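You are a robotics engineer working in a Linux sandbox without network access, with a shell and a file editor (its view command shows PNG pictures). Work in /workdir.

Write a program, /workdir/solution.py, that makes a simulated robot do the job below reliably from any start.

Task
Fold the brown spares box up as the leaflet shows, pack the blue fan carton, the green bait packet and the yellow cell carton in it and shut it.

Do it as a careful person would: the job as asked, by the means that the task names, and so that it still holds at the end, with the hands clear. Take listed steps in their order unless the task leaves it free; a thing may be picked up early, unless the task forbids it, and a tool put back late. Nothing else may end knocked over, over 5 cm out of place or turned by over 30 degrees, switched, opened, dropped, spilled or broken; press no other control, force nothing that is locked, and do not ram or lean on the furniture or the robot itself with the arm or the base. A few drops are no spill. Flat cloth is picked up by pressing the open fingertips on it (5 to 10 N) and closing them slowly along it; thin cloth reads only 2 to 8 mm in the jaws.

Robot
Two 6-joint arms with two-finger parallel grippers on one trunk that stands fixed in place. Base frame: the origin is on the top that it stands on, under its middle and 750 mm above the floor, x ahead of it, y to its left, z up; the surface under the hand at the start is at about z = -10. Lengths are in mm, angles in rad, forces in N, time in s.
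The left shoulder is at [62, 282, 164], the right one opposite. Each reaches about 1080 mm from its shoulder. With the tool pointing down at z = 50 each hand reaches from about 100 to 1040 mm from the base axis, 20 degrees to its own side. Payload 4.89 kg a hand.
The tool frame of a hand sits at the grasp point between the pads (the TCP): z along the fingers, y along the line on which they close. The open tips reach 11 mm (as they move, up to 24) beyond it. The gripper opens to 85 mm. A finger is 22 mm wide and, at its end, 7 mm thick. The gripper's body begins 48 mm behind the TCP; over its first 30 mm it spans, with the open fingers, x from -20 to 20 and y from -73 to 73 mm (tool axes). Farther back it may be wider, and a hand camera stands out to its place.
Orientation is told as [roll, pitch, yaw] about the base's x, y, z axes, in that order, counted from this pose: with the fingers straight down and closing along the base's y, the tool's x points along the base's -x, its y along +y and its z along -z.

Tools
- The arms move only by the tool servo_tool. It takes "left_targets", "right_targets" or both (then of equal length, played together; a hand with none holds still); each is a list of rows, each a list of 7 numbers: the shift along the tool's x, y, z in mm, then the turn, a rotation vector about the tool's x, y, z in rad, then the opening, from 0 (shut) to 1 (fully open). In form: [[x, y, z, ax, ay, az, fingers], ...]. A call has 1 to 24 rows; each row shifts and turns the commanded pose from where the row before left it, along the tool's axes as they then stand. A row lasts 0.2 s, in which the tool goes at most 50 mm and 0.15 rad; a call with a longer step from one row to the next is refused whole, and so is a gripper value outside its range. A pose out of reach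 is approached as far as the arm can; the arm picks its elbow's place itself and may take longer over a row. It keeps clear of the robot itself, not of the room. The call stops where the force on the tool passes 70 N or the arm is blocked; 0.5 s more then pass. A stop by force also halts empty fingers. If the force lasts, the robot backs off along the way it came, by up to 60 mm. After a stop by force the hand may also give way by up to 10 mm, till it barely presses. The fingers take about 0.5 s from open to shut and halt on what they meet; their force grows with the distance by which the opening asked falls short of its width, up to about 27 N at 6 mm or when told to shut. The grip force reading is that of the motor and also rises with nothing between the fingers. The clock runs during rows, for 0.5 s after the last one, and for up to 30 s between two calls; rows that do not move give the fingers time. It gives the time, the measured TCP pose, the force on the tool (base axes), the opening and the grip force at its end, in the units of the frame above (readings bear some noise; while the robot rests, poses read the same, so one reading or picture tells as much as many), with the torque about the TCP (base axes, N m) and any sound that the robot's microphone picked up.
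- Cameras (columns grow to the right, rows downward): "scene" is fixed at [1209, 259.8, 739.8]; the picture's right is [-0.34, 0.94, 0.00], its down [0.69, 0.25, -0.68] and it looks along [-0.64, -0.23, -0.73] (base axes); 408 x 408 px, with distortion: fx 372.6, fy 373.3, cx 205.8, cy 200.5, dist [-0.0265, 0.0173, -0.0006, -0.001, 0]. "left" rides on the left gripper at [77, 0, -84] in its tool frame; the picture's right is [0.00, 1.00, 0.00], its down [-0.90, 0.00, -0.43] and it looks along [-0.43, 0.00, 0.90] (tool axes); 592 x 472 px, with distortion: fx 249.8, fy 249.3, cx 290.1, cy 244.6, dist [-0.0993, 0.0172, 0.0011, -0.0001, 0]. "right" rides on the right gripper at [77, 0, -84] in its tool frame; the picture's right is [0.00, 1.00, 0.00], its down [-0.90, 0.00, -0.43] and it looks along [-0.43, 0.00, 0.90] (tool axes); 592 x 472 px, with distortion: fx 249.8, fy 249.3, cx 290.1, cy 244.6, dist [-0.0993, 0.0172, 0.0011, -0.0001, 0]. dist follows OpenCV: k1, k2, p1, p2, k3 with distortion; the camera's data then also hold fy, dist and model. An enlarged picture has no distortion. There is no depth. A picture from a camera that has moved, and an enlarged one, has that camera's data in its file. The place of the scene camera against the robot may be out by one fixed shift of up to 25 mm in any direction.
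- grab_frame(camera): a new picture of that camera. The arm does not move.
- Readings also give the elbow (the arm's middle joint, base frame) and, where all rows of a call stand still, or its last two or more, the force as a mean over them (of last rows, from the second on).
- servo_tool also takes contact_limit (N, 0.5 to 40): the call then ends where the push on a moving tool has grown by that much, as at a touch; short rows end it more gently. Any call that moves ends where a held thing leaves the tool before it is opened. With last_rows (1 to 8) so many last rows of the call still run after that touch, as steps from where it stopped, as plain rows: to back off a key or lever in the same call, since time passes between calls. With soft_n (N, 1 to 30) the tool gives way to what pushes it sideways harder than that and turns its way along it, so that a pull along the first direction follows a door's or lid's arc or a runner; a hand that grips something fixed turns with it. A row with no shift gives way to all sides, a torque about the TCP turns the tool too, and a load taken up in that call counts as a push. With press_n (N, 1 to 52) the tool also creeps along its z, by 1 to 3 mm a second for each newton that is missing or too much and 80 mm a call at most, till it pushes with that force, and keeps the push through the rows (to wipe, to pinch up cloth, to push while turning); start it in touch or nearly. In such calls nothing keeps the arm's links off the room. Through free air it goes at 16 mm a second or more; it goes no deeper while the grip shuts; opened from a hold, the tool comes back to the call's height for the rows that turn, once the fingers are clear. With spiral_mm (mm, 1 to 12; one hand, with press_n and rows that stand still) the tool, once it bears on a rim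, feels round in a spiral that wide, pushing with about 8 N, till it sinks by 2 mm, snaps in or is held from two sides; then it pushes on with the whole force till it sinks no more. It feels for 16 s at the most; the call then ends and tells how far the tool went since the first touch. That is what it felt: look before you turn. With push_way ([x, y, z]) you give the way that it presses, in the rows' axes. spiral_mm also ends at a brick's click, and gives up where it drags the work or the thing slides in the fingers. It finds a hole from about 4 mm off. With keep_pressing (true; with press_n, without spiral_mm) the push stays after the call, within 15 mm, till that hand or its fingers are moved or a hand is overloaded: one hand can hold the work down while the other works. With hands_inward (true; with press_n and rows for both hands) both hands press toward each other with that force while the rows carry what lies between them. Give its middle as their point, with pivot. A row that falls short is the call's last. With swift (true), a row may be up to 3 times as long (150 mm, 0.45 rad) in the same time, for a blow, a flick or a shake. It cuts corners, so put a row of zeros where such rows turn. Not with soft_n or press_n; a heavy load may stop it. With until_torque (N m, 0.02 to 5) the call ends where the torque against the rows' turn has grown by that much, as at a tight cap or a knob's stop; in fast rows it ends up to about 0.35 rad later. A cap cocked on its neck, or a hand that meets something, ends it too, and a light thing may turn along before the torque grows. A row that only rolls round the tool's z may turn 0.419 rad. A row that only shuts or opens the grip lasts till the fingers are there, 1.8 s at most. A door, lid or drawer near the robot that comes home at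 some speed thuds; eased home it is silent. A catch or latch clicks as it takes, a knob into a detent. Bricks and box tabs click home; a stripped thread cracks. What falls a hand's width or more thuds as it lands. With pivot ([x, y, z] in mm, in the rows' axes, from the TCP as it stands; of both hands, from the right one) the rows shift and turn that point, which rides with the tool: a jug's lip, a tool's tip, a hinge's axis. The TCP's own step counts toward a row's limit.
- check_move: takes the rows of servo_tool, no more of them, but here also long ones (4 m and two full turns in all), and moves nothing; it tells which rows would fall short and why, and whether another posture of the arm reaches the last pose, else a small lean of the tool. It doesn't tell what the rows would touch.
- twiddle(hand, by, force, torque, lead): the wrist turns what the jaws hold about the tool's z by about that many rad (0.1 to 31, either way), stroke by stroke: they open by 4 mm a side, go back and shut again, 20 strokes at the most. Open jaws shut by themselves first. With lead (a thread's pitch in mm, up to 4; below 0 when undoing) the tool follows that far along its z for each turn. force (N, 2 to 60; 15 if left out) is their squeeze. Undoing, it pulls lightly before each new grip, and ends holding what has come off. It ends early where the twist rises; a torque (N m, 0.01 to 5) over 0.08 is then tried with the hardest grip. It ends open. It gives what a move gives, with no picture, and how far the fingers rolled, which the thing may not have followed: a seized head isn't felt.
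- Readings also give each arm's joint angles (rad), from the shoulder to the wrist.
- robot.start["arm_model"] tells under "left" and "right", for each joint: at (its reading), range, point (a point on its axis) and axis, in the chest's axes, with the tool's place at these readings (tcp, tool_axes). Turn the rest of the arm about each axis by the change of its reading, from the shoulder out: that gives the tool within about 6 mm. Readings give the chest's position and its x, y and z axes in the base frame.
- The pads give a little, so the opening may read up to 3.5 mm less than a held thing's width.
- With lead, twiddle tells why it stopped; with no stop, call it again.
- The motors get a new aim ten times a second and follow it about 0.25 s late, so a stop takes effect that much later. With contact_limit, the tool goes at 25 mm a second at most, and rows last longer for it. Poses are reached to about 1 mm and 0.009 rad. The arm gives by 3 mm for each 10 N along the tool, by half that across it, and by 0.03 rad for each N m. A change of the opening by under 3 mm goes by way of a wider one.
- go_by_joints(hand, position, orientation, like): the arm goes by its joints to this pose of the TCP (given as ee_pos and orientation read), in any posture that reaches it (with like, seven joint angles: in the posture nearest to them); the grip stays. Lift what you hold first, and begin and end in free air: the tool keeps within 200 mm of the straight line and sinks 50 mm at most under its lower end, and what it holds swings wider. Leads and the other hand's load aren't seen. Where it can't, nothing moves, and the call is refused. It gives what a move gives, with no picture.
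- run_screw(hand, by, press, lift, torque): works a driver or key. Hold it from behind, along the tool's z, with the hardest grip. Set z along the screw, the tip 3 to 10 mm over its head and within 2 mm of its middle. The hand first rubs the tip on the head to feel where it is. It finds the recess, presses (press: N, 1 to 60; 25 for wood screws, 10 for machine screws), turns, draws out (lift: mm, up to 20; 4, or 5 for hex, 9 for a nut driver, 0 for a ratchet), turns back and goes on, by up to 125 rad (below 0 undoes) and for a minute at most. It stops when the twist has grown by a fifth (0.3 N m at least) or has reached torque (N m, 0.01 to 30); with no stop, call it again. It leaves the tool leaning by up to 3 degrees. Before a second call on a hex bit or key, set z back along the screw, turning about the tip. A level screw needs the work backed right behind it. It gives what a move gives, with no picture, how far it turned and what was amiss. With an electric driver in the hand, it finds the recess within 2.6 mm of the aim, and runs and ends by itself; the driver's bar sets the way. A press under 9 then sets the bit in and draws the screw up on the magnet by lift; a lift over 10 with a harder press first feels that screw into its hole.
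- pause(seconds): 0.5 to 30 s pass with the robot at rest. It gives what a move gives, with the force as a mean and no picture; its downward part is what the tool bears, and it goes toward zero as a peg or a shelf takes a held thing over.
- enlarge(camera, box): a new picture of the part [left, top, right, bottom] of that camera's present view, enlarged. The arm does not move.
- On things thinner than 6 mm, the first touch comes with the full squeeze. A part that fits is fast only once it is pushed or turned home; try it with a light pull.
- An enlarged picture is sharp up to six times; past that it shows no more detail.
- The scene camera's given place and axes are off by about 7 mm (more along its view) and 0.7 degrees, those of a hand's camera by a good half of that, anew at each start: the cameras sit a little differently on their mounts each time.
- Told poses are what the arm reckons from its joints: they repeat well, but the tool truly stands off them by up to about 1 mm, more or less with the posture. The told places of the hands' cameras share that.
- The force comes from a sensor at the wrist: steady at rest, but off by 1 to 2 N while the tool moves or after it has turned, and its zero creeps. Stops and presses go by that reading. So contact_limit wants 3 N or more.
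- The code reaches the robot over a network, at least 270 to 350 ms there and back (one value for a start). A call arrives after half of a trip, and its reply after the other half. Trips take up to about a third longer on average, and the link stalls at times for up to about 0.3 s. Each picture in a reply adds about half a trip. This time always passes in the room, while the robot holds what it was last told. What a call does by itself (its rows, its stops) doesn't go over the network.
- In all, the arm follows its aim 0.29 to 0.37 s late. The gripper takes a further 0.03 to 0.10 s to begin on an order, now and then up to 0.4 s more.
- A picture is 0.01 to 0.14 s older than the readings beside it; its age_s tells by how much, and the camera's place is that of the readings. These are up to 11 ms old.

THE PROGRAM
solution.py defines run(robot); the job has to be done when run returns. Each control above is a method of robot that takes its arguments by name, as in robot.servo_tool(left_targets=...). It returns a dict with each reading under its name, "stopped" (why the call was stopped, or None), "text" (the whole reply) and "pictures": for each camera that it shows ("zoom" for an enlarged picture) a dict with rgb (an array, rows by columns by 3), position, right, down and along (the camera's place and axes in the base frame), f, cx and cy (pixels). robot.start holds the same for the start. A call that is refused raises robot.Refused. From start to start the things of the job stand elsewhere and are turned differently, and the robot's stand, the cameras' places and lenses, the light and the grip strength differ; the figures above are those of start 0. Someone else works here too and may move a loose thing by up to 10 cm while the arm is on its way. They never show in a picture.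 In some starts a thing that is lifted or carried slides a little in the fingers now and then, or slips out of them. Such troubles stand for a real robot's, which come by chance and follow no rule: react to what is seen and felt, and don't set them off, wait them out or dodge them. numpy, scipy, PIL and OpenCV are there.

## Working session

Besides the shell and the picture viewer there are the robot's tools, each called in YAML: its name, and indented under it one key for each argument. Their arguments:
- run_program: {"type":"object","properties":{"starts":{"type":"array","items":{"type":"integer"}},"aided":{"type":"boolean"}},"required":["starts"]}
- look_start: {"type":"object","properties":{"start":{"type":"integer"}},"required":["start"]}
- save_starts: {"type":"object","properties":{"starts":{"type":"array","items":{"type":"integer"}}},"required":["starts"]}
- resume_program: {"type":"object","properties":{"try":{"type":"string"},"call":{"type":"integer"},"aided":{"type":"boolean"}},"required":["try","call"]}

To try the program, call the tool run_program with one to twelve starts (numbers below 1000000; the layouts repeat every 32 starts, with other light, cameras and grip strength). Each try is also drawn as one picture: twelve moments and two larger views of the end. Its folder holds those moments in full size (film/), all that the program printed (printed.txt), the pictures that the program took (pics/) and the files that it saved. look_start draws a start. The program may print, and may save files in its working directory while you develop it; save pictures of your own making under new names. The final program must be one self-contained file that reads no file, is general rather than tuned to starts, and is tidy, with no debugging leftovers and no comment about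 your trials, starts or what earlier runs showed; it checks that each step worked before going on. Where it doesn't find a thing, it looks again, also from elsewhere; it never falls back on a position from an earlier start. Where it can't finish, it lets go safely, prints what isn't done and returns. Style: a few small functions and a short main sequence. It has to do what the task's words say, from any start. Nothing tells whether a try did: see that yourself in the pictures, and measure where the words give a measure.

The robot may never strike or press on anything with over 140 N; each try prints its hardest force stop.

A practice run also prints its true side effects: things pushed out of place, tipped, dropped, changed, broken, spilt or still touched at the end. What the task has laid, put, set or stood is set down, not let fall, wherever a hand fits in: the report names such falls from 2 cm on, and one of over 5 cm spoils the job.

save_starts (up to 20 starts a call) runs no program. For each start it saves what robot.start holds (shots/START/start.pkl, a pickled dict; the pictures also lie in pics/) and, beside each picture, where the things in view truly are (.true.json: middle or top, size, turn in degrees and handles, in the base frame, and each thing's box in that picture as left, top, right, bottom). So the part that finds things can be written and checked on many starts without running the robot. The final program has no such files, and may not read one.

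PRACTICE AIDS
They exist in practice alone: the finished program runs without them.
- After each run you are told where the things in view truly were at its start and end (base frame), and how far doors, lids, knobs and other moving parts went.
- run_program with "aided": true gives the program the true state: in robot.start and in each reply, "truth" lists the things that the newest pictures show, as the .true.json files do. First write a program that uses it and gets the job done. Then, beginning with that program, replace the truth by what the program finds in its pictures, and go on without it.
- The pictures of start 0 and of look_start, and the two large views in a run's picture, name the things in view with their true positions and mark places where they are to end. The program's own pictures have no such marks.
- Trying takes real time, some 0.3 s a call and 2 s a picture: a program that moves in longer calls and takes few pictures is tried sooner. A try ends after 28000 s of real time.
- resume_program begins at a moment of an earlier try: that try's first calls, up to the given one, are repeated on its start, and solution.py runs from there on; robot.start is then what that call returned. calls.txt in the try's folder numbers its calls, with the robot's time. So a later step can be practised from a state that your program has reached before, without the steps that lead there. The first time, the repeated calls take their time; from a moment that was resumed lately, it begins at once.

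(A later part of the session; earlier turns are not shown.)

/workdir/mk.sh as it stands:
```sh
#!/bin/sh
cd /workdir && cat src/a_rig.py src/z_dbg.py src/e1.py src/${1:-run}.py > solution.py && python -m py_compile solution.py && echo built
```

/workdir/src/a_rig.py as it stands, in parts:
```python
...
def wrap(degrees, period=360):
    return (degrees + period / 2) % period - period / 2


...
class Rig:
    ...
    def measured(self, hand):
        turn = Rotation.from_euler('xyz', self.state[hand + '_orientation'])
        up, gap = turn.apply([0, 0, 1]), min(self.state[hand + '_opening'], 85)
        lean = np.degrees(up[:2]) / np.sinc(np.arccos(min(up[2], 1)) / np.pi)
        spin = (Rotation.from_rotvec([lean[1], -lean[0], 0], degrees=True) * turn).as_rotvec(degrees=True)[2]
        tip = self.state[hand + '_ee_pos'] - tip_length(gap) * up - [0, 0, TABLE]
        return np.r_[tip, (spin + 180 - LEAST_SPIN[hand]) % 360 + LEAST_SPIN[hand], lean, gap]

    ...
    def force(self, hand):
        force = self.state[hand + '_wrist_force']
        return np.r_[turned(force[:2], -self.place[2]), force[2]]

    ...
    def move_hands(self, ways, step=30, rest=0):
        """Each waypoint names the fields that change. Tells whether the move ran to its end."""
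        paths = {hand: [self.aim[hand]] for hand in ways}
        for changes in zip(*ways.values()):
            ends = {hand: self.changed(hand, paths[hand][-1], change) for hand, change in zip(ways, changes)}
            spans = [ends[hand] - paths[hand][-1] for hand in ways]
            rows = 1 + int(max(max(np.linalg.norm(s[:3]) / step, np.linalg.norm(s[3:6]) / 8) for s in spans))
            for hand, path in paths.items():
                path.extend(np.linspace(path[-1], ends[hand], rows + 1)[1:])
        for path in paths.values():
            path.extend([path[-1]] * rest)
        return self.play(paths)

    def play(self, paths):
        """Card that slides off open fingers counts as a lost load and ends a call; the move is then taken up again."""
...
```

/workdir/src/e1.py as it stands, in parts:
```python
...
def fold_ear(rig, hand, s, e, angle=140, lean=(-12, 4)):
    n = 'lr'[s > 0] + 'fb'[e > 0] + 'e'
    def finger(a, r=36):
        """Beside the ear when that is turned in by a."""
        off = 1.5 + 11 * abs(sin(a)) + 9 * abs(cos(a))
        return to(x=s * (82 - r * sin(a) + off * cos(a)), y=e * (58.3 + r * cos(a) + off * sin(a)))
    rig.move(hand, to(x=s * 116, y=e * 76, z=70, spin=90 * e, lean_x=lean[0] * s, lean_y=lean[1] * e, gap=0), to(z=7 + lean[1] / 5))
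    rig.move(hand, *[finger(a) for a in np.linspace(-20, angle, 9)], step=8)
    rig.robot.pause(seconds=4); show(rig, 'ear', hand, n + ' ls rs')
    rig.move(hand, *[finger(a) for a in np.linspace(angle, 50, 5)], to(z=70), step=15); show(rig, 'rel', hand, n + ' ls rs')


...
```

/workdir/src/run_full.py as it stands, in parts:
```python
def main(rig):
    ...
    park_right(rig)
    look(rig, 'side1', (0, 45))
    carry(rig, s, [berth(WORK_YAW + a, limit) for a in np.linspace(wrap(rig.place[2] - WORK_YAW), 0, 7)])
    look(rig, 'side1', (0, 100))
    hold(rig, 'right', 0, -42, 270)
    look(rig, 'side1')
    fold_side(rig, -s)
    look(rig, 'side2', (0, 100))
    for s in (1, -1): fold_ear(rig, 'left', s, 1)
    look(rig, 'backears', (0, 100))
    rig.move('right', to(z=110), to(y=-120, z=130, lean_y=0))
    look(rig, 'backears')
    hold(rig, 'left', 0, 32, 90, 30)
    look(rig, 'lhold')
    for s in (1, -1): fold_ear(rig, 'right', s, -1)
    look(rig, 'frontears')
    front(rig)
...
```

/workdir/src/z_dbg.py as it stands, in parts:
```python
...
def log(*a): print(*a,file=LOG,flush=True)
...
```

run_program:
  starts: [25]
  aided: true

```text
start 25: the program ran to its end; ended at 245 s after 94 calls; force stops 1, the hardest at 70 N; side effects: spares box is still touched; spares box right front ear is still touched; picture: runs/045_start25/film.png
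truly, at the start (base frame, mm): brown spares box middle [703.0, 31.0, -8.0], turned -90.0 degrees; blue fan carton middle [313.0, -34.0, 11.0], turned -82.0 degrees; brown spares box inside top [704.0, 31.0, -7.0], turned -90.0 degrees; green bait packet middle [397.0, -18.0, 11.0], turned -79.0 degrees; yellow cell carton middle [480.0, -2.0, 12.0], turned -76.0 degrees; brown spares box right front ear middle [615.0, -73.0, -8.0], turned to -0.0 degrees (shut 90.0, open 0.0); brown spares box left front ear middle [616.0, 135.0, -8.0], turned to -0.0 degrees (shut 90.0, open 0.0); narrow parts board middle [397.0, -18.0, -4.0], turned -79.0 degrees; brown spares box left side middle [703.0, 135.0, -8.0], turned to -0.0 degrees (shut 90.0, open 0.0); brown spares box right side middle [702.0, -73.0, -8.0], turned to -0.0 degrees (shut 90.0, open 0.0); brown spares box inner wall middle [567.0, 31.0, -8.0], turned to 0.0 degrees (shut 90.0, open 0.0); brown spares box wall top middle [592.0, 31.0, -8.0], turned to -0.0 degrees (shut 90.0, open 0.0); brown spares box front wall middle [618.0, 31.0, -8.0], turned to -0.0 degrees (shut 90.0, open 0.0); box leaflet middle [864.0, -276.0, 123.0], turned 174.0 degrees; brown spares box left back ear middle [787.0, 135.0, -8.0], turned to 0.0 degrees (shut 90.0, open 0.0); brown spares box right back ear middle [786.0, -73.0, -8.0], turned to 0.0 degrees (shut 90.0, open 0.0)
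truly, at the end (base frame, mm): brown spares box middle [704.0, 137.0, -8.0], turned -15.0 degrees; blue fan carton middle [313.0, -34.0, 11.0], turned -82.0 degrees; brown spares box inside top [704.0, 139.0, -7.0], turned -15.0 degrees; green bait packet middle [397.0, -18.0, 11.0], turned -79.0 degrees; yellow cell carton middle [480.0, -2.0, 12.0], turned -76.0 degrees; brown spares box right front ear middle [745.0, 36.0, 8.0], turned to -0.6 degrees (shut 90.0, open 0.0); brown spares box back wall middle [726.0, 219.0, -8.0], turned to 0.0 degrees (shut 90.0, open 0.0); brown spares box right side middle [767.0, 120.0, 8.0], turned to 134.5 degrees (shut 90.0, open 0.0); brown spares box right back ear middle [792.0, 199.0, 11.0], turned to -12.0 degrees (shut 90.0, open 0.0); brown spares box front wall middle [682.0, 56.0, -8.0], turned to 0.1 degrees (shut 90.0, open 0.0); brown spares box wall top middle [675.0, 31.0, -8.0], turned to 0.1 degrees (shut 90.0, open 0.0); brown spares box left side middle [625.0, 159.0, 14.0], turned to 89.4 degrees (shut 90.0, open 0.0); brown spares box left back ear middle [636.0, 240.0, 14.0], turned to -25.1 degrees (shut 90.0, open 0.0); brown spares box inner wall middle [668.0, 6.0, -8.0], turned to 0.0 degrees (shut 90.0, open 0.0); brown spares box lid middle [746.0, 295.0, -9.0], turned to -0.7 degrees (shut 90.0, open 0.0); brown spares box right lid wing middle [837.0, 273.0, -9.0], turned to 0.9 degrees (shut 90.0, open 0.0)
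truly, parts that move: brown spares box right front ear turns from 90 (shut) to 0 (open) degrees: -0 at the start, -43.1 to 0.1 on the way, -0.6 at the end; brown spares box left front ear turns from 90 (shut) to 0 (open) degrees: -0 at the start, -49.4 to -0 on the way, -25.1 at the end; brown spares box left side turns from 90 (shut) to 0 (open) degrees: -0 at the start, -0 to 151.9 on the way, 89.4 at the end; brown spares box right side turns from 90 (shut) to 0 (open) degrees: -0 at the start, -0 to 150.3 on the way, 134.5 at the end; brown spares box inner wall turns from 90 (shut) to 0 (open) degrees: 0 at the start, 0 to 0 on the way, 0 at the end; brown spares box wall top turns from 90 (shut) to 0 (open) degrees: -0 at the start, -0 to 0.1 on the way, 0.1 at the end; brown spares box front wall turns from 90 (shut) to 0 (open) degrees: -0 at the start, -0 to 0.9 on the way, 0.1 at the end; brown spares box left back ear turns from 90 (shut) to 0 (open) degrees: 0 at the start, -49.4 to 0.2 on the way, -25.1 at the end
UNFINISHED 94 stop ['stopped in row 18 (left hand): the force on the tool passed its limit at 70 N (the readings are from after the stop); the commanded pose is now the me']
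```

```bash
cd /workdir && cut -c1-170 runs/045_start25/log.txt
```

```text
7 LOOK flat l(31.1 13.5 289.6) g85 F(-1 -0 -2)  | 703 31 -8 -90 0
11 dragged l(32.3 37.4 4.3) g0 F(-2 -4 12)  | 728 57 -8 -91 0
14 LOOK flat l(27.2 -3.6 199.9) g0 F(-1 -0 -2)  | 728 58 -8 -91 0
17 LOOK flat l(19.8 -11.4 99.8) g0 F(-0 -0 -2)  | 728 58 -8 -91 0
20 LOOK flat l(20.9 -59.7 179.4) g0 F(-0 0 -0)  | 728 58 -8 -91 0
23 LOOK flat l(0.1 -0.1 129.4) g0 F(1 -0 2)  | 728 58 -8 -91 0
28 hold r(24.3 -34.2 6.8) g0 F(-6 4 41)  | 728 58 -8 -91 0
30 LOOK held l(-109.0 -23.0 200.3) g0 F(-1 -0 -2) bw=0 fw=0 iw=-0 l=-0 lbe=0 lfe=0 llw=0? ls=0 rbe=0 rfe=0 rs=0 wt=0 | 728 58 -8 -91 0
32 edge l(55.6 -1.5 0.2) g0 F(12 1 5) ls=0 | 728 57 -8 -91 0
33 top l(45.2 -1.9 28.6) g0 F(13 0 3) ls=39 | 728 56 -9 -91 0
35 over l(-20.3 -0.4 24.0) g0 F(12 7 12) ls=152 | 728 56 -9 -92 0
36 rel l(20.8 -0.5 80.7) g0 F(1 -0 -3) ls=90 | 728 56 -8 -92 0
39 LOOK side1 l(-111.2 -25.0 200.4) g0 F(-1 -0 -3) bw=0 fw=0 iw=-0 l=-0 lbe=-25 lfe=-25 llw=0? ls=90 rbe=0 rfe=0 rs=0 wt=-0 | 728 56 -8 -92 0
43 LOOK side1 l(-0.3 23.9 199.0) g0 F(-1 0 -3) bw=0 fw=0 iw=-0 l=-0 lbe=-25 lfe=-25 llw=0? ls=90 rbe=0 rfe=0 rs=0 wt=-0 | 726 55 -8 -92 0
46 grip l(-81.8 0.1 13.4) g3 F(0 0 -0) ls=90 rs=0 | 725 55 -8 -92 0
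53 carry l(-81.4 0.5 13.3) g3 F(-0 -0 1) ls=90 rs=0 | 730 129 -8 -20 0
59 LOOK side1 l(-22.1 92.7 200.0) g45 F(-1 0 -3) bw=-0 fw=0 iw=-0? l=0 lbe=-25 lf=-0 lfe=-25 llw=0 ls=90 rbe=0 rfe=0? rlw=0 rs=0 wt=-0? | 730 129 -8 -20 0
62 hold r(0.4 -42.4 6.8) g0 F(3 5 42)  | 730 129 -8 -20 0
64 LOOK side1 l(-22.6 92.7 201.0) g45 F(-0 1 -3) bw=-0 fw=0 iw=-0 l=0 lbe=-25 lf=-0? lfe=-25 llw=0? ls=90 rbe=0 rfe=0 rlw=0? rs=0 wt=-0 | 730 129 -8 -20 0
66 edge l(55.9 0.3 0.4) g0 F(9 -0 4) rs=0 | 730 129 -8 -20 0
67 top l(44.2 1.0 29.8) g0 F(12 1 5) rs=41 | 729 129 -8 -20 0
69 over l(-19.4 0.2 24.4) g0 F(10 -1 11) rs=150 | 728 129 -9 -19 0
70 rel l(20.9 0.2 79.6) g0 F(-0 -0 -1) rs=89 | 728 129 -8 -19 0
73 LOOK side2 l(-18.1 93.1 199.4) g0 F(-0 1 -2) bw=0 fw=0 iw=-0 l=-0 lbe=-25 lf=-0? lfe=-25 llw=0? ls=90 rbe=-21 rfe=-21 rlw=0? rs=89 wt=-0 | 728 129 -8 -19 0
76 ear l(51.0 44.9 14.3) g0 F(5 11 10) rbe=-38 ls=90 rs=149 | 713 124 -9 -9 0
77 rel l(64.8 93.3 69.6) g0 F(-0 1 -2) rbe=-8 ls=90 rs=89 | 714 128 -8 -7 0
80 ear l(-46.9 39.9 7.0) g0 F(-1 1 -3) lbe=-25 ls=90 rs=89 | 714 128 -8 -7 0
81 rel l(-64.6 92.5 69.3) g0 F(-0 1 -3) lbe=-25 ls=90 rs=89 | 714 128 -8 -7 0
84 LOOK backears l(11.8 97.3 199.4) g0 F(-0 2 -2) bw=0 fw=1 iw=-0 l=-0 lbe=-25 lf=-0? lfe=-25 llw=0? ls=90 rbe=-8 rfe=-21 rlw=1? rs=89 wt=-0 | 714 128 -8 -7 0
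87 LOOK backears l(12.9 98.4 198.5) g0 F(-0 1 -2) bw=-0 fw=1 iw=-0 l=-0 lbe=-25 lf=-0? lfe=-25 llw=0? ls=90 rbe=-8 rfe=-21 rlw=1? rs=89 wt=-0 | 713 127 -8 -7 0
90 hold l(0.4 31.4 7.8) g0 F(-3 -5 49)  | 713 127 -9 -7 0
92 LOOK lhold l(0.4 31.4 7.8) g0 F(-3 -5 49) bw=1 fw=1 iw=-0 l=-0 lbe=-25 lf=-0? lfe=-25? llw=0 ls=90 rbe=-8 rfe=-21? rlw=1 rs=89 wt=-0 | 713 127 -9 -7 0
  ! 94 ['stopped in row 18 (left hand): the force on the tool passed its limit at 70 N (the readings are from after the stop); the commanded pose is now the me']
UNFINISHED stop ['stopped in row 18 (left hand): the force on the tool passed its limit at 70 N (the readings are from after the stop); the commanded pose is now the me']
94 END l(0.5 31.5 7.8) g0 F(-1 -4 48) bw=0 fw=0 iw=0 l=-1 lbe=-25 lf=-0? lfe=-25? llw=0? ls=89 rbe=-12 rfe=-1 rlw=1 rs=135 wt=0 | 704 137 -8 -15 0
```

```bash
cd /workdir && sed -i 's/to(x=s \* 116, y=e \* 76, z=70/to(x=s * 124, y=e * 48, z=70/' src/e1.py && ./mk.sh run_full
```

```text
built
```

run_program:
  starts: [25]
  aided: true

```text
start 25: the program ran to its end; ended at 196 s after 75 calls; force stops 1, the hardest at 70 N; side effects: spares box is still touched; spares box right back ear is still touched; picture: runs/046_start25/film.png
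truly, at the start (base frame, mm): brown spares box middle [703.0, 31.0, -8.0], turned -90.0 degrees; blue fan carton middle [313.0, -34.0, 11.0], turned -82.0 degrees; brown spares box inside top [704.0, 31.0, -7.0], turned -90.0 degrees; green bait packet middle [397.0, -18.0, 11.0], turned -79.0 degrees; yellow cell carton middle [480.0, -2.0, 12.0], turned -76.0 degrees; brown spares box right front ear middle [615.0, -73.0, -8.0], turned to -0.0 degrees (shut 90.0, open 0.0); brown spares box left front ear middle [616.0, 135.0, -8.0], turned to -0.0 degrees (shut 90.0, open 0.0); narrow parts board middle [397.0, -18.0, -4.0], turned -79.0 degrees; brown spares box left side middle [703.0, 135.0, -8.0], turned to -0.0 degrees (shut 90.0, open 0.0); brown spares box right side middle [702.0, -73.0, -8.0], turned to -0.0 degrees (shut 90.0, open 0.0); brown spares box inner wall middle [567.0, 31.0, -8.0], turned to 0.0 degrees (shut 90.0, open 0.0); brown spares box wall top middle [592.0, 31.0, -8.0], turned to -0.0 degrees (shut 90.0, open 0.0); brown spares box front wall middle [618.0, 31.0, -8.0], turned to -0.0 degrees (shut 90.0, open 0.0); box leaflet middle [864.0, -276.0, 123.0], turned 174.0 degrees; brown spares box left back ear middle [787.0, 135.0, -8.0], turned to 0.0 degrees (shut 90.0, open 0.0); brown spares box right back ear middle [786.0, -73.0, -8.0], turned to 0.0 degrees (shut 90.0, open 0.0)
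truly, at the end (base frame, mm): brown spares box middle [720.0, 125.0, -8.0], turned -14.0 degrees; blue fan carton middle [313.0, -34.0, 11.0], turned -82.0 degrees; brown spares box inside top [720.0, 127.0, -6.0], turned -14.0 degrees; green bait packet middle [397.0, -18.0, 11.0], turned -79.0 degrees; yellow cell carton middle [480.0, -2.0, 12.0], turned -76.0 degrees; brown spares box right back ear middle [792.0, 152.0, 18.0], turned to 125.8 degrees (shut 90.0, open 0.0); brown spares box front wall middle [700.0, 44.0, -8.0], turned to 1.1 degrees (shut 90.0, open 0.0); brown spares box wall top middle [694.0, 18.0, -8.0], turned to -0.0 degrees (shut 90.0, open 0.0); brown spares box back wall middle [740.0, 207.0, -8.0], turned to -2.2 degrees (shut 90.0, open 0.0); brown spares box right side middle [802.0, 105.0, 15.0], turned to 83.1 degrees (shut 90.0, open 0.0); brown spares box inner wall middle [688.0, -6.0, -8.0], turned to -0.0 degrees (shut 90.0, open 0.0); brown spares box left side middle [641.0, 145.0, 15.0], turned to 89.7 degrees (shut 90.0, open 0.0); brown spares box right front ear middle [790.0, 20.0, 13.0], turned to -17.3 degrees (shut 90.0, open 0.0); brown spares box left front ear middle [609.0, 66.0, 14.0], turned to -25.7 degrees (shut 90.0, open 0.0); brown spares box right lid wing middle [850.0, 264.0, -10.0], turned to 1.3 degrees (shut 90.0, open 0.0); brown spares box lid middle [759.0, 284.0, -10.0], turned to -0.2 degrees (shut 90.0, open 0.0)
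truly, parts that move: brown spares box right front ear turns from 90 (shut) to 0 (open) degrees: -0 at the start, -37.1 to 0.1 on the way, -17.3 at the end; brown spares box left front ear turns from 90 (shut) to 0 (open) degrees: -0 at the start, -50.5 to -0 on the way, -25.7 at the end; brown spares box left side turns from 90 (shut) to 0 (open) degrees: -0 at the start, -0 to 152.1 on the way, 89.7 at the end; brown spares box right side turns from 90 (shut) to 0 (open) degrees: -0 at the start, -0 to 148.8 on the way, 83.1 at the end; brown spares box inner wall turns from 90 (shut) to 0 (open) degrees: 0 at the start, 0 to 0 on the way, -0 at the end; brown spares box wall top turns from 90 (shut) to 0 (open) degrees: -0 at the start, -0 to -0 on the way, -0 at the end; brown spares box front wall turns from 90 (shut) to 0 (open) degrees: -0 at the start, -0 to 1.1 on the way, 1.1 at the end; brown spares box left back ear turns from 90 (shut) to 0 (open) degrees: 0 at the start, -50.4 to 0.2 on the way, -25.8 at the end
UNFINISHED 75 stop ['stopped in row 23 (right hand): the force on the tool passed its limit at 70 N (the readings are from after the stop); the commanded pose is now the m']
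```

```bash
cd /workdir && cut -c1-150 runs/046_start25/log.txt | grep -v LOOK | tail -n +14
```

```text
  ! 75 ['stopped in row 23 (right hand): the force on the tool passed its limit at 70 N (the readings are from after the stop); the commanded pose is 
UNFINISHED stop ['stopped in row 23 (right hand): the force on the tool passed its limit at 70 N (the readings are from after the stop); the commanded
75 END l(124.8 48.2 8.5) g0 F(-1 1 -2) bw=-2 fw=1 iw=-0 l=-0 lbe=-26? lf=-0? lfe=-26 llw=0? ls=90 rbe=126 rfe=-17 rlw=1 rs=83 wt=-0 | 720 126 -8 -14 1
```

```bash
cd /workdir && sed -i "s/for s in (1, -1): fold_ear(rig, 'left', s, 1)$/for s in (1, -1): fold_ear(rig, 'left', s, 1, 110, (0, 22))/" src/run_full.py && ./mk.sh run_full
```

```text
built
```

run_program:
  starts: [25]
  aided: true

```text
start 25: the program ran to its end; ended at 780 s after 299 calls; force stops 0; side effects: none; picture: runs/047_start25/film.png
truly, at the start (base frame, mm): brown spares box middle [703.0, 31.0, -8.0], turned -90.0 degrees; blue fan carton middle [313.0, -34.0, 11.0], turned -82.0 degrees; brown spares box inside top [704.0, 31.0, -7.0], turned -90.0 degrees; green bait packet middle [397.0, -18.0, 11.0], turned -79.0 degrees; yellow cell carton middle [480.0, -2.0, 12.0], turned -76.0 degrees; brown spares box right front ear middle [615.0, -73.0, -8.0], turned to -0.0 degrees (shut 90.0, open 0.0); brown spares box left front ear middle [616.0, 135.0, -8.0], turned to -0.0 degrees (shut 90.0, open 0.0); narrow parts board middle [397.0, -18.0, -4.0], turned -79.0 degrees; brown spares box left side middle [703.0, 135.0, -8.0], turned to -0.0 degrees (shut 90.0, open 0.0); brown spares box right side middle [702.0, -73.0, -8.0], turned to -0.0 degrees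 (shut 90.0, open 0.0); brown spares box inner wall middle [567.0, 31.0, -8.0], turned to 0.0 degrees (shut 90.0, open 0.0); brown spares box wall top middle [592.0, 31.0, -8.0], turned to -0.0 degrees (shut 90.0, open 0.0); brown spares box front wall middle [618.0, 31.0, -8.0], turned to -0.0 degrees (shut 90.0, open 0.0); box leaflet middle [864.0, -276.0, 123.0], turned 174.0 degrees; brown spares box left back ear middle [787.0, 135.0, -8.0], turned to 0.0 degrees (shut 90.0, open 0.0); brown spares box right back ear middle [786.0, -73.0, -8.0], turned to 0.0 degrees (shut 90.0, open 0.0)
truly, at the end (base frame, mm): brown spares box middle [736.0, 141.0, -8.0], turned -20.0 degrees; blue fan carton middle [688.0, 154.0, 2.0], turned -20.0 degrees; brown spares box lid flap middle [720.0, 97.0, 53.0], turned to 91.9 degrees (shut 90.0, open 0.0); brown spares box lid middle [740.0, 152.0, 53.0], turned to 77.2 degrees (shut 90.0, open 0.0); brown spares box wall top middle [716.0, 86.0, 37.0], turned to 86.0 degrees (shut 90.0, open 0.0); brown spares box left lid wing middle [669.0, 170.0, 39.0], turned to 103.5 degrees (shut 90.0, open 0.0); brown spares box inner wall middle [717.0, 90.0, 15.0], turned to 93.0 degrees (shut 90.0, open 0.0); brown spares box front wall middle [715.0, 83.0, 14.0], turned to 89.3 degrees (shut 90.0, open 0.0); brown spares box right lid wing middle [807.0, 119.0, 39.0], turned to 98.5 degrees (shut 90.0, open 0.0); brown spares box left side middle [660.0, 170.0, 14.0], turned to 90.1 degrees (shut 90.0, open 0.0); brown spares box back wall middle [758.0, 201.0, 14.0], turned to 85.3 degrees (shut 90.0, open 0.0); brown spares box right side middle [813.0, 113.0, 14.0], turned to 89.8 degrees (shut 90.0, open 0.0); narrow parts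 board middle [397.0, -18.0, -4.0], turned -79.0 degrees; box leaflet middle [864.0, -276.0, 123.0], turned 174.0 degrees
truly, parts that move: brown spares box right front ear turns from 90 (shut) to 0 (open) degrees: -0 at the start, -40.9 to 135.4 on the way, 89.6 at the end; brown spares box left front ear turns from 90 (shut) to 0 (open) degrees: -0 at the start, -51.4 to 138.7 on the way, 89.6 at the end; brown spares box left side turns from 90 (shut) to 0 (open) degrees: -0 at the start, -0 to 152.4 on the way, 90.1 at the end; brown spares box right side turns from 90 (shut) to 0 (open) degrees: -0 at the start, -0 to 149.7 on the way, 89.8 at the end; brown spares box inner wall turns from 90 (shut) to 0 (open) degrees: 0 at the start, -1.5 to 109.3 on the way, 93 at the end; brown spares box wall top turns from 90 (shut) to 0 (open) degrees: -0 at the start, -0 to 97.9 on the way, 86 at the end; brown spares box front wall turns from 90 (shut) to 0 (open) degrees: -0 at the start, -0.1 to 90.6 on the way, 89.3 at the end; brown spares box left back ear turns from 90 (shut) to 0 (open) degrees: 0 at the start, -51.4 to 158.8 on the way, 89.3 at the end
```

```bash
cd /workdir && cut -c1-150 runs/047_start25/log.txt | grep -v LOOK | tail -n +14
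```

```text
76 ear l(43.2 60.9 11.0) g0 F(-1 2 -2) rbe=104 ls=90 rs=91 | 728 129 -8 -19 0
77 rel l(64.8 93.7 69.7) g0 F(-0 1 -2) rbe=60 ls=90 rs=88 | 728 129 -8 -19 0
80 ear l(-42.2 60.8 11.0) g0 F(-1 2 -2) lbe=106 ls=92 rs=88 | 728 129 -8 -19 0
81 rel l(-64.0 94.0 69.6) g0 F(-0 1 -3) lbe=61 ls=89 rs=88 | 728 129 -8 -19 0
90 hold l(0.2 32.4 7.6) g0 F(-6 -5 49)  | 727 128 -9 -20 0
95 ear r(46.6 -40.1 7.0) g0 F(2 1 0) rfe=135 ls=89 rs=87 | 727 128 -9 -20 0
96 rel r(64.2 -92.7 68.9) g0 F(2 1 -1) rfe=78 ls=89 rs=87 | 727 128 -9 -20 0
99 ear r(-47.3 -39.4 6.7) g0 F(2 -1 -0) lfe=138 ls=88 rs=87 | 728 128 -9 -20 0
100 rel r(-65.5 -92.0 68.9) g0 F(2 -1 -1) lfe=80 ls=87 rs=86 | 728 128 -9 -20 0
104 edge r(105.2 0.6 -0.1) g0 F(20 -1 15) fw=-0 wt=-0 iw=-0 | 728 129 -9 -20 0
106 top r(77.7 -0.5 47.3) g0 F(-0 2 -1) fw=0 wt=12 iw=-2 | 729 130 -9 -20 0
107 back r(108.0 -0.8 0.9) g0 F(0 2 -0) fw=0 wt=12 iw=-2 ls=87 rs=86 lfe=80 rfe=78 | 729 130 -9 -20 0
109  r(102.8 -0.4 0.1) g0 F(8 1 2) fw=-0 wt=12 iw=-1 ls=87 rs=86 lfe=80 rfe=78 | 729 130 -9 -20 0
110  r(98.1 -0.3 13.9) g0 F(11 -1 3) fw=-0 wt=23 iw=6 ls=87 rs=86 lfe=80 rfe=78 | 729 130 -9 -19 0
111  r(89.9 -0.2 25.8) g0 F(7 1 2) fw=0 wt=34 iw=11 ls=87 rs=86 lfe=80 rfe=78 | 729 130 -9 -19 0
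112  r(78.6 0.1 33.3) g0 F(3 3 1) fw=5 wt=46 iw=12 ls=87 rs=86 lfe=80 rfe=78 | 729 130 -9 -19 0
113  r(67.8 -0.4 38.2) g0 F(4 2 1) fw=8 wt=56 iw=12 ls=87 rs=86 lfe=80 rfe=78 | 729 130 -9 -19 0
114  r(55.8 -0.1 40.9) g0 F(4 2 1) fw=10 wt=68 iw=12 ls=87 rs=86 lfe=80 rfe=78 | 729 130 -9 -19 0
115  r(40.3 -0.1 52.4) g0 F(4 2 -0) fw=26 wt=74 iw=9 ls=87 rs=86 lfe=80 rfe=78 | 729 130 -9 -19 0
116  r(25.4 -0.2 58.1) g0 F(3 2 0) fw=40 wt=77 iw=9 ls=86 rs=84 lfe=81 rfe=80 | 729 130 -9 -19 0
117  r(10.0 -0.5 62.0) g0 F(2 3 1) fw=55 wt=76 iw=8 ls=84 rs=83 lfe=84 rfe=82 | 729 130 -9 -19 0
118  r(-5.7 -0.2 61.5) g0 F(2 1 2) fw=69 wt=75 iw=8 ls=84 rs=82 lfe=86 rfe=85 | 729 130 -9 -19 0
119  r(-16.4 0.1 57.3) g0 F(2 3 2) fw=80 wt=76 iw=8 ls=84 rs=83 lfe=91 rfe=94 | 729 130 -9 -19 0
120  r(-22.4 -0.1 51.1) g0 F(1 2 4) fw=85 wt=82 iw=9 ls=87 rs=86 lfe=95 rfe=98 | 729 130 -9 -19 0
121  r(-22.5 -0.2 47.6) g0 F(0 3 9) fw=85 wt=91 iw=7 ls=89 rs=89 lfe=91 rfe=93 | 729 130 -9 -19 0
122  r(0.0 -38.8 45.3) g0 F(1 -1 6) fw=85 wt=96 iw=7 ls=90 rs=90 lfe=89 rfe=89 | 729 130 -9 -19 0
123  r(-0.8 -42.0 46.1) g18 F(-1 4 6) fw=79 wt=96 iw=8 ls=90 rs=90 lfe=89 rfe=89 | 729 130 -9 -19 0
124  r(-0.7 -55.4 45.6) g47 F(-0 4 6) fw=77 wt=95 iw=10 ls=90 rs=90 lfe=89 rfe=89 | 729 130 -9 -19 0
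125  r(-0.5 -56.2 39.5) g50 F(-2 3 5) fw=76 wt=95 iw=10 ls=90 rs=90 lfe=89 rfe=89 | 729 130 -9 -20 0
  ! 126 ['stopped in row 5 (right hand): the held thing left the tool; the commanded pose is now the measured one']
127  r(0.2 -46.8 39.1) g34 F(-3 -1 2) fw=85 wt=95 iw=7 ls=90 rs=90 lfe=89 rfe=89 | 729 130 -9 -20 0
128  r(0.5 -46.9 35.8) g34 F(-1 -1 7) fw=86 wt=94 iw=18 ls=90 rs=90 lfe=89 rfe=89 | 729 130 -9 -20 0
129  r(0.6 -47.3 28.3) g33 F(-1 1 6) fw=88 wt=98 iw=30 ls=90 rs=90 lfe=90 rfe=90 | 729 130 -9 -20 0
  ! 130 ['stopped in row 2 (right hand): the held thing left the tool; the commanded pose is now the measured one']
131  r(0.4 -49.0 22.5) g27 F(-0 2 4) fw=88 wt=98 iw=46 ls=90 rs=90 lfe=90 rfe=90 | 729 130 -9 -20 0
  ! 132 ['stopped in row 2 (right hand): the held thing left the tool; the commanded pose is now the measured one']
133  r(0.4 -51.6 18.1) g22 F(-1 3 4) fw=89 wt=98 iw=59 ls=90 rs=90 lfe=90 rfe=90 | 729 130 -9 -20 0
134  r(0.4 -51.5 17.7) g20 F(2 11 -0) fw=89 wt=97 iw=61 ls=90 rs=90 lfe=90 rfe=90 | 729 130 -9 -20 0
135  r(0.1 -52.7 18.3) g18 F(2 13 -2) fw=88 wt=87 iw=75 ls=90 rs=90 lfe=90 rfe=90 | 729 130 -9 -20 0
136  r(-0.0 -57.0 19.9) g9 F(-0 8 0) fw=90 wt=71 iw=109 ls=90 rs=90 lfe=90 rfe=90 | 729 130 -9 -20 0
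137  r(-0.3 -58.5 19.4) g14 F(-1 1 -0) fw=90 wt=79 iw=100 ls=90 rs=90 lfe=90 rfe=90 | 729 130 -9 -20 0
138  r(-0.3 -58.5 19.8) g24 F(-1 0 -0) fw=90 wt=79 iw=100 ls=90 rs=90 lfe=90 rfe=90 | 729 130 -9 -20 0
139  r(-0.4 -58.6 19.2) g35 F(-1 -0 -0) fw=90 wt=79 iw=100 ls=90 rs=90 lfe=90 rfe=90 | 729 130 -9 -20 0
  ! 146 ['heard: click, click']
146 grip r(0.4 -59.2 19.1) g10 F(-1 -0 -0) fw=90 wt=80 iw=100 | 724 129 -8 -20 0
150 ear l(57.3 26.4 10.3) g0 F(-2 2 -1) rbe=161 ls=90 rs=90 | 725 129 -8 -21 0
151 rel l(64.7 90.4 67.6) g0 F(-0 1 -3) rbe=94 ls=90 rs=90 | 724 129 -8 -20 0
155 ear l(-53.3 24.6 10.8) g0 F(0 1 -3) lbe=159 ls=90 rs=90 | 724 129 -8 -20 0
156 rel l(-64.2 87.8 68.7) g0 F(0 1 -3) lbe=93 ls=90 rs=90 | 724 129 -8 -20 0
160 carry r(-0.7 -59.5 19.3) g10 F(-1 0 -0) fw=90 wt=80 iw=100 | 729 19 -7 -20 0
168 hold r(-0.2 132.9 7.6) g0 F(2 4 37)  | 729 19 -8 -20 0
172 edge l(48.4 -0.9 0.2) g0 F(7 -0 8) rlw=0 | 729 19 -8 -20 0
173 top l(39.5 -0.2 22.4) g0 F(14 1 4) rlw=37 | 729 19 -8 -20 0
175 over l(-23.5 -2.4 10.6) g0 F(1 0 1) rlw=167 | 729 18 -8 -20 0
176 rel l(23.0 -0.7 77.8) g0 F(-0 -0 -1) rlw=100 | 729 18 -8 -20 0
178 edge l(48.8 6.3 0.2) g0 F(20 0 15) llw=0 | 729 18 -8 -20 0
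179 top l(39.4 5.5 19.5) g0 F(20 -1 5) llw=32 | 730 17 -8 -21 0
181 over l(-25.3 4.7 11.7) g0 F(2 -0 1) llw=166 | 730 17 -8 -21 0
182 rel l(21.4 5.4 78.4) g0 F(-0 0 -1) llw=99 | 730 17 -8 -21 0
187 edge l(46.9 1.4 -6.5) g0 F(17 -0 -1) lf=-0 | 729 17 -8 -21 0
188 top l(31.8 0.5 16.7) g0 F(7 -0 0) lf=53 | 729 15 -8 -21 0
189 over l(3.0 0.3 23.6) g0 F(5 1 -2) lf=108 | 729 15 -8 -21 0
190 rel l(58.0 1.4 75.8) g0 F(1 1 -3) lf=57 | 729 15 -8 -21 0
198 grip r(-0.3 -59.4 20.3) g10 F(-1 0 0) fw=90 wt=81 iw=100 | 726 15 -8 -21 0
199 carry r(-0.6 -59.2 19.9) g10 F(-1 -1 3) fw=90 wt=81 iw=100 | 731 129 -8 -20 0
211 100 l(-19.0 -1.8 130.9) g0 F(2 0 -2) bw=0? l=15 lf=56 llw=99 rlw=100 lbe=93? rbe=94? ls=90 | 731 129 -8 -20 1
213 rel l(205.6 2.7 194.4) g0 F(1 -0 -3) bw=46 l=15? lf=56 llw=99? rlw=100? lbe=93 rbe=94 ls=90 | 731 129 -8 -20 0
228 item l(14.5 2.0 21.5) g53 F(-0 -0 -2)  | 731 129 -8 -20 0
231 down l(-36.1 -5.0 8.3) g53 F(-1 -0 1)  | 731 129 -9 -20 0
232 open l(-35.9 -5.0 6.7) g59 F(-0 0 1)  | 731 129 -8 -20 0
241 item l(12.4 1.2 21.0) g55 F(-1 -0 -3)  | 731 129 -8 -20 0
244 down l(30.9 18.4 7.7) g55 F(-0 -0 -2)  | 731 129 -9 -20 0
245 open l(30.8 18.2 6.2) g61 F(-0 0 -1)  | 731 129 -8 -20 0
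254 item l(10.6 0.6 20.2) g46 F(-0 -0 -2)  | 731 129 -8 -20 0
257 down l(33.3 -25.6 8.2) g46 F(-0 0 -2)  | 731 129 -9 -20 0
258 open l(33.2 -25.8 7.1) g51 F(-0 0 -2)  | 731 129 -8 -20 0
blue fan carton [-51.1  -5.8] 1.0 [-7.0, 11.0]
green bait packet [30.1 31.2] -89.0 [-7.0, 10.0]
yellow cell carton [ 33.3 -15.5] -89.0 [-7.0, 13.0]
266 top r(0.3 -67.4 44.3) g0 F(1 0 14) ls=90 fw=90 wt=81 iw=98 | 731 129 -8 -20 0
270  l(-2.8 185.3 46.7) g84 F(-0 0 -1) bw=46 l=4 lf=56 llw=99 rlw=100 lbe=93 rbe=94? fw=90 wt=81 | 731 129 -8 -20 0
271  l(-1.3 146.2 71.9) g84 F(0 0 -2) bw=61 l=4 lf=56 llw=99 rlw=100 lbe=93 rbe=94? fw=90 wt=81 | 731 129 -8 -20 0
272  l(-0.8 105.5 82.4) g84 F(0 1 -2) bw=78 l=6 lf=56 llw=99 rlw=100 lbe=93 rbe=94 fw=90 wt=81 | 731 129 -8 -20 0
273  l(0.3 66.7 81.1) g84 F(-1 2 -1) bw=91 l=15 lf=56 llw=99 rlw=100 lbe=93 rbe=94 fw=90 wt=81 | 731 129 -7 -20 1
274  l(1.2 35.7 70.5) g85 F(-0 11 1) bw=91 l=39 lf=56 llw=99 rlw=100 lbe=96 rbe=96 fw=91 wt=81 | 731 128 -7 -20 1
275  l(1.5 33.9 60.7) g85 F(-1 9 4) bw=91 l=49 lf=56 llw=99 rlw=100 lbe=97 rbe=96 fw=90 wt=81 | 730 127 -8 -20 0
276  l(1.5 32.5 55.2) g85 F(-1 11 4) bw=91 l=55 lf=56 llw=99 rlw=100 lbe=97 rbe=96 fw=90 wt=81 | 730 127 -8 -20 0
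279 free l(1.2 28.3 52.2) g84 F(0 -0 -0) bw=91 l=56 lf=55 llw=99 rlw=100 lbe=96 rbe=96 fw=89 wt=82 | 728 121 -8 -20 0
280 tuck r(-0.0 -81.1 78.2) g0 F(3 -3 0) bw=90 l=54 lf=66 llw=99 rlw=100 lbe=93 rbe=94 fw=89 wt=82 | 728 121 -8 -20 0
281 tuck r(0.0 -74.6 67.2) g0 F(3 -3 0) bw=91 l=54 lf=85 llw=99 rlw=100 lbe=93 rbe=94 fw=89 wt=82 | 728 121 -8 -20 0
282 tuck r(0.3 -67.4 57.3) g0 F(2 -2 1) bw=90 l=57 lf=100 llw=99 rlw=100 lbe=93 rbe=94 fw=89 wt=82 | 728 121 -8 -20 0
283 tuck r(-0.3 -62.7 50.0) g0 F(1 -2 1) bw=88 l=60 lf=105 llw=99 rlw=100 lbe=93 rbe=94 fw=89 wt=82 | 728 121 -8 -20 0
284 tuck r(-0.1 -62.5 48.5) g0 F(-0 -2 11) bw=88 l=60 lf=104 llw=99 rlw=100 lbe=93 rbe=94 fw=90 wt=82 | 728 121 -8 -20 0
285 (1, 18, 40) l(1.4 26.3 45.0) g84 F(-1 2 3) bw=89 l=68 lf=112 llw=99 rlw=100 lbe=93 rbe=94 fw=90 wt=83 | 728 121 -8 -20 0
285 tuck r(-0.0 -62.8 48.3) g0 F(0 -2 10)  | 728 121 -8 -20 0
286 (1, 16, 35) l(1.5 23.7 40.9) g85 F(-2 2 4) bw=86 l=78 lf=110 llw=99 rlw=100 lbe=93 rbe=93 fw=89 wt=83 | 729 121 -8 -20 0
286 tuck r(0.0 -62.9 48.3) g0 F(0 -3 10)  | 729 121 -8 -20 0
287 (1, 16, 31) l(1.9 22.1 42.1) g85 F(-2 2 12) bw=86 l=80 lf=110 llw=99 rlw=100 lbe=89 rbe=89 fw=89 wt=83 | 729 121 -9 -20 0
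287 tuck r(0.1 -63.0 48.2) g0 F(-0 -4 10)  | 729 121 -9 -20 0
288 (1, 16, 27) l(2.2 21.7 42.1) g85 F(-6 3 19) bw=86 l=81 lf=109 llw=98 rlw=99 lbe=89 rbe=89 fw=89 wt=83 | 729 121 -9 -20 0
288 tuck r(0.1 -63.8 48.1) g0 F(-0 -6 10)  | 729 121 -9 -20 0
289 (1, 16, 24) l(2.3 19.9 42.8) g85 F(-7 2 23) bw=86 l=82 lf=108 llw=98 rlw=99 lbe=89 rbe=89 fw=89 wt=84 | 729 121 -9 -20 0
289 tuck r(0.4 -64.2 48.0) g0 F(-0 -8 9)  | 729 121 -9 -20 0
290 press r(1.8 -58.5 48.2) g0 F(1 -25 13) bw=86 l=83 lf=108 llw=100 rlw=99 lbe=89 rbe=89 fw=90 wt=84 | 733 126 -9 -20 0
292 rel l(2.5 29.8 42.0) g85 F(3 4 6) bw=86 l=83 lf=107 llw=109 rlw=98 lbe=89 rbe=89 fw=90 wt=85 | 733 131 -9 -19 0
293 rel l(0.2 87.0 97.3) g84 F(0 -1 -2) bw=86 l=82 lf=106 llw=108 rlw=98 lbe=89 rbe=89 fw=89 wt=86 | 733 133 -8 -19 0
294 rel r(-0.7 -52.1 55.8) g0 F(2 0 -0) bw=85 l=77 lf=92 llw=104 rlw=98 lbe=89 rbe=89 fw=89 wt=86 | 736 141 -8 -20 0
299 END l(-19.5 -24.6 168.7) g84 F(-0 0 -3) bw=85 fw=89 iw=93 l=77 lbe=89 lf=92 lfe=90? llw=104 ls=90 rbe=89 rfe=90? rlw=98 rs=90 wt=86 | 736 141 -8 -
```

```bash
cd /workdir
python - <<'E'
s=open('/workdir/src/a_rig.py').read()
s=s.replace("""        return self.play(paths)
""","""        whole = self.play(paths)
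        for hand in ways:
            self.settle(hand)
        return whole

    def settle(self, hand):
        \"\"\"Rows are relative, so in free air the reckoned aim is drawn toward the readings.\"\"\"
        if self.aim[hand][2] > 65 and np.linalg.norm(self.force(hand)) < 6:
            self.aim[hand][:6] += wrap(self.measured(hand) - self.aim[hand])[:6] / 2
""")
open('/workdir/src/a_rig.py','w').write(s)
E
./mk.sh run_full
```

```text
built
```

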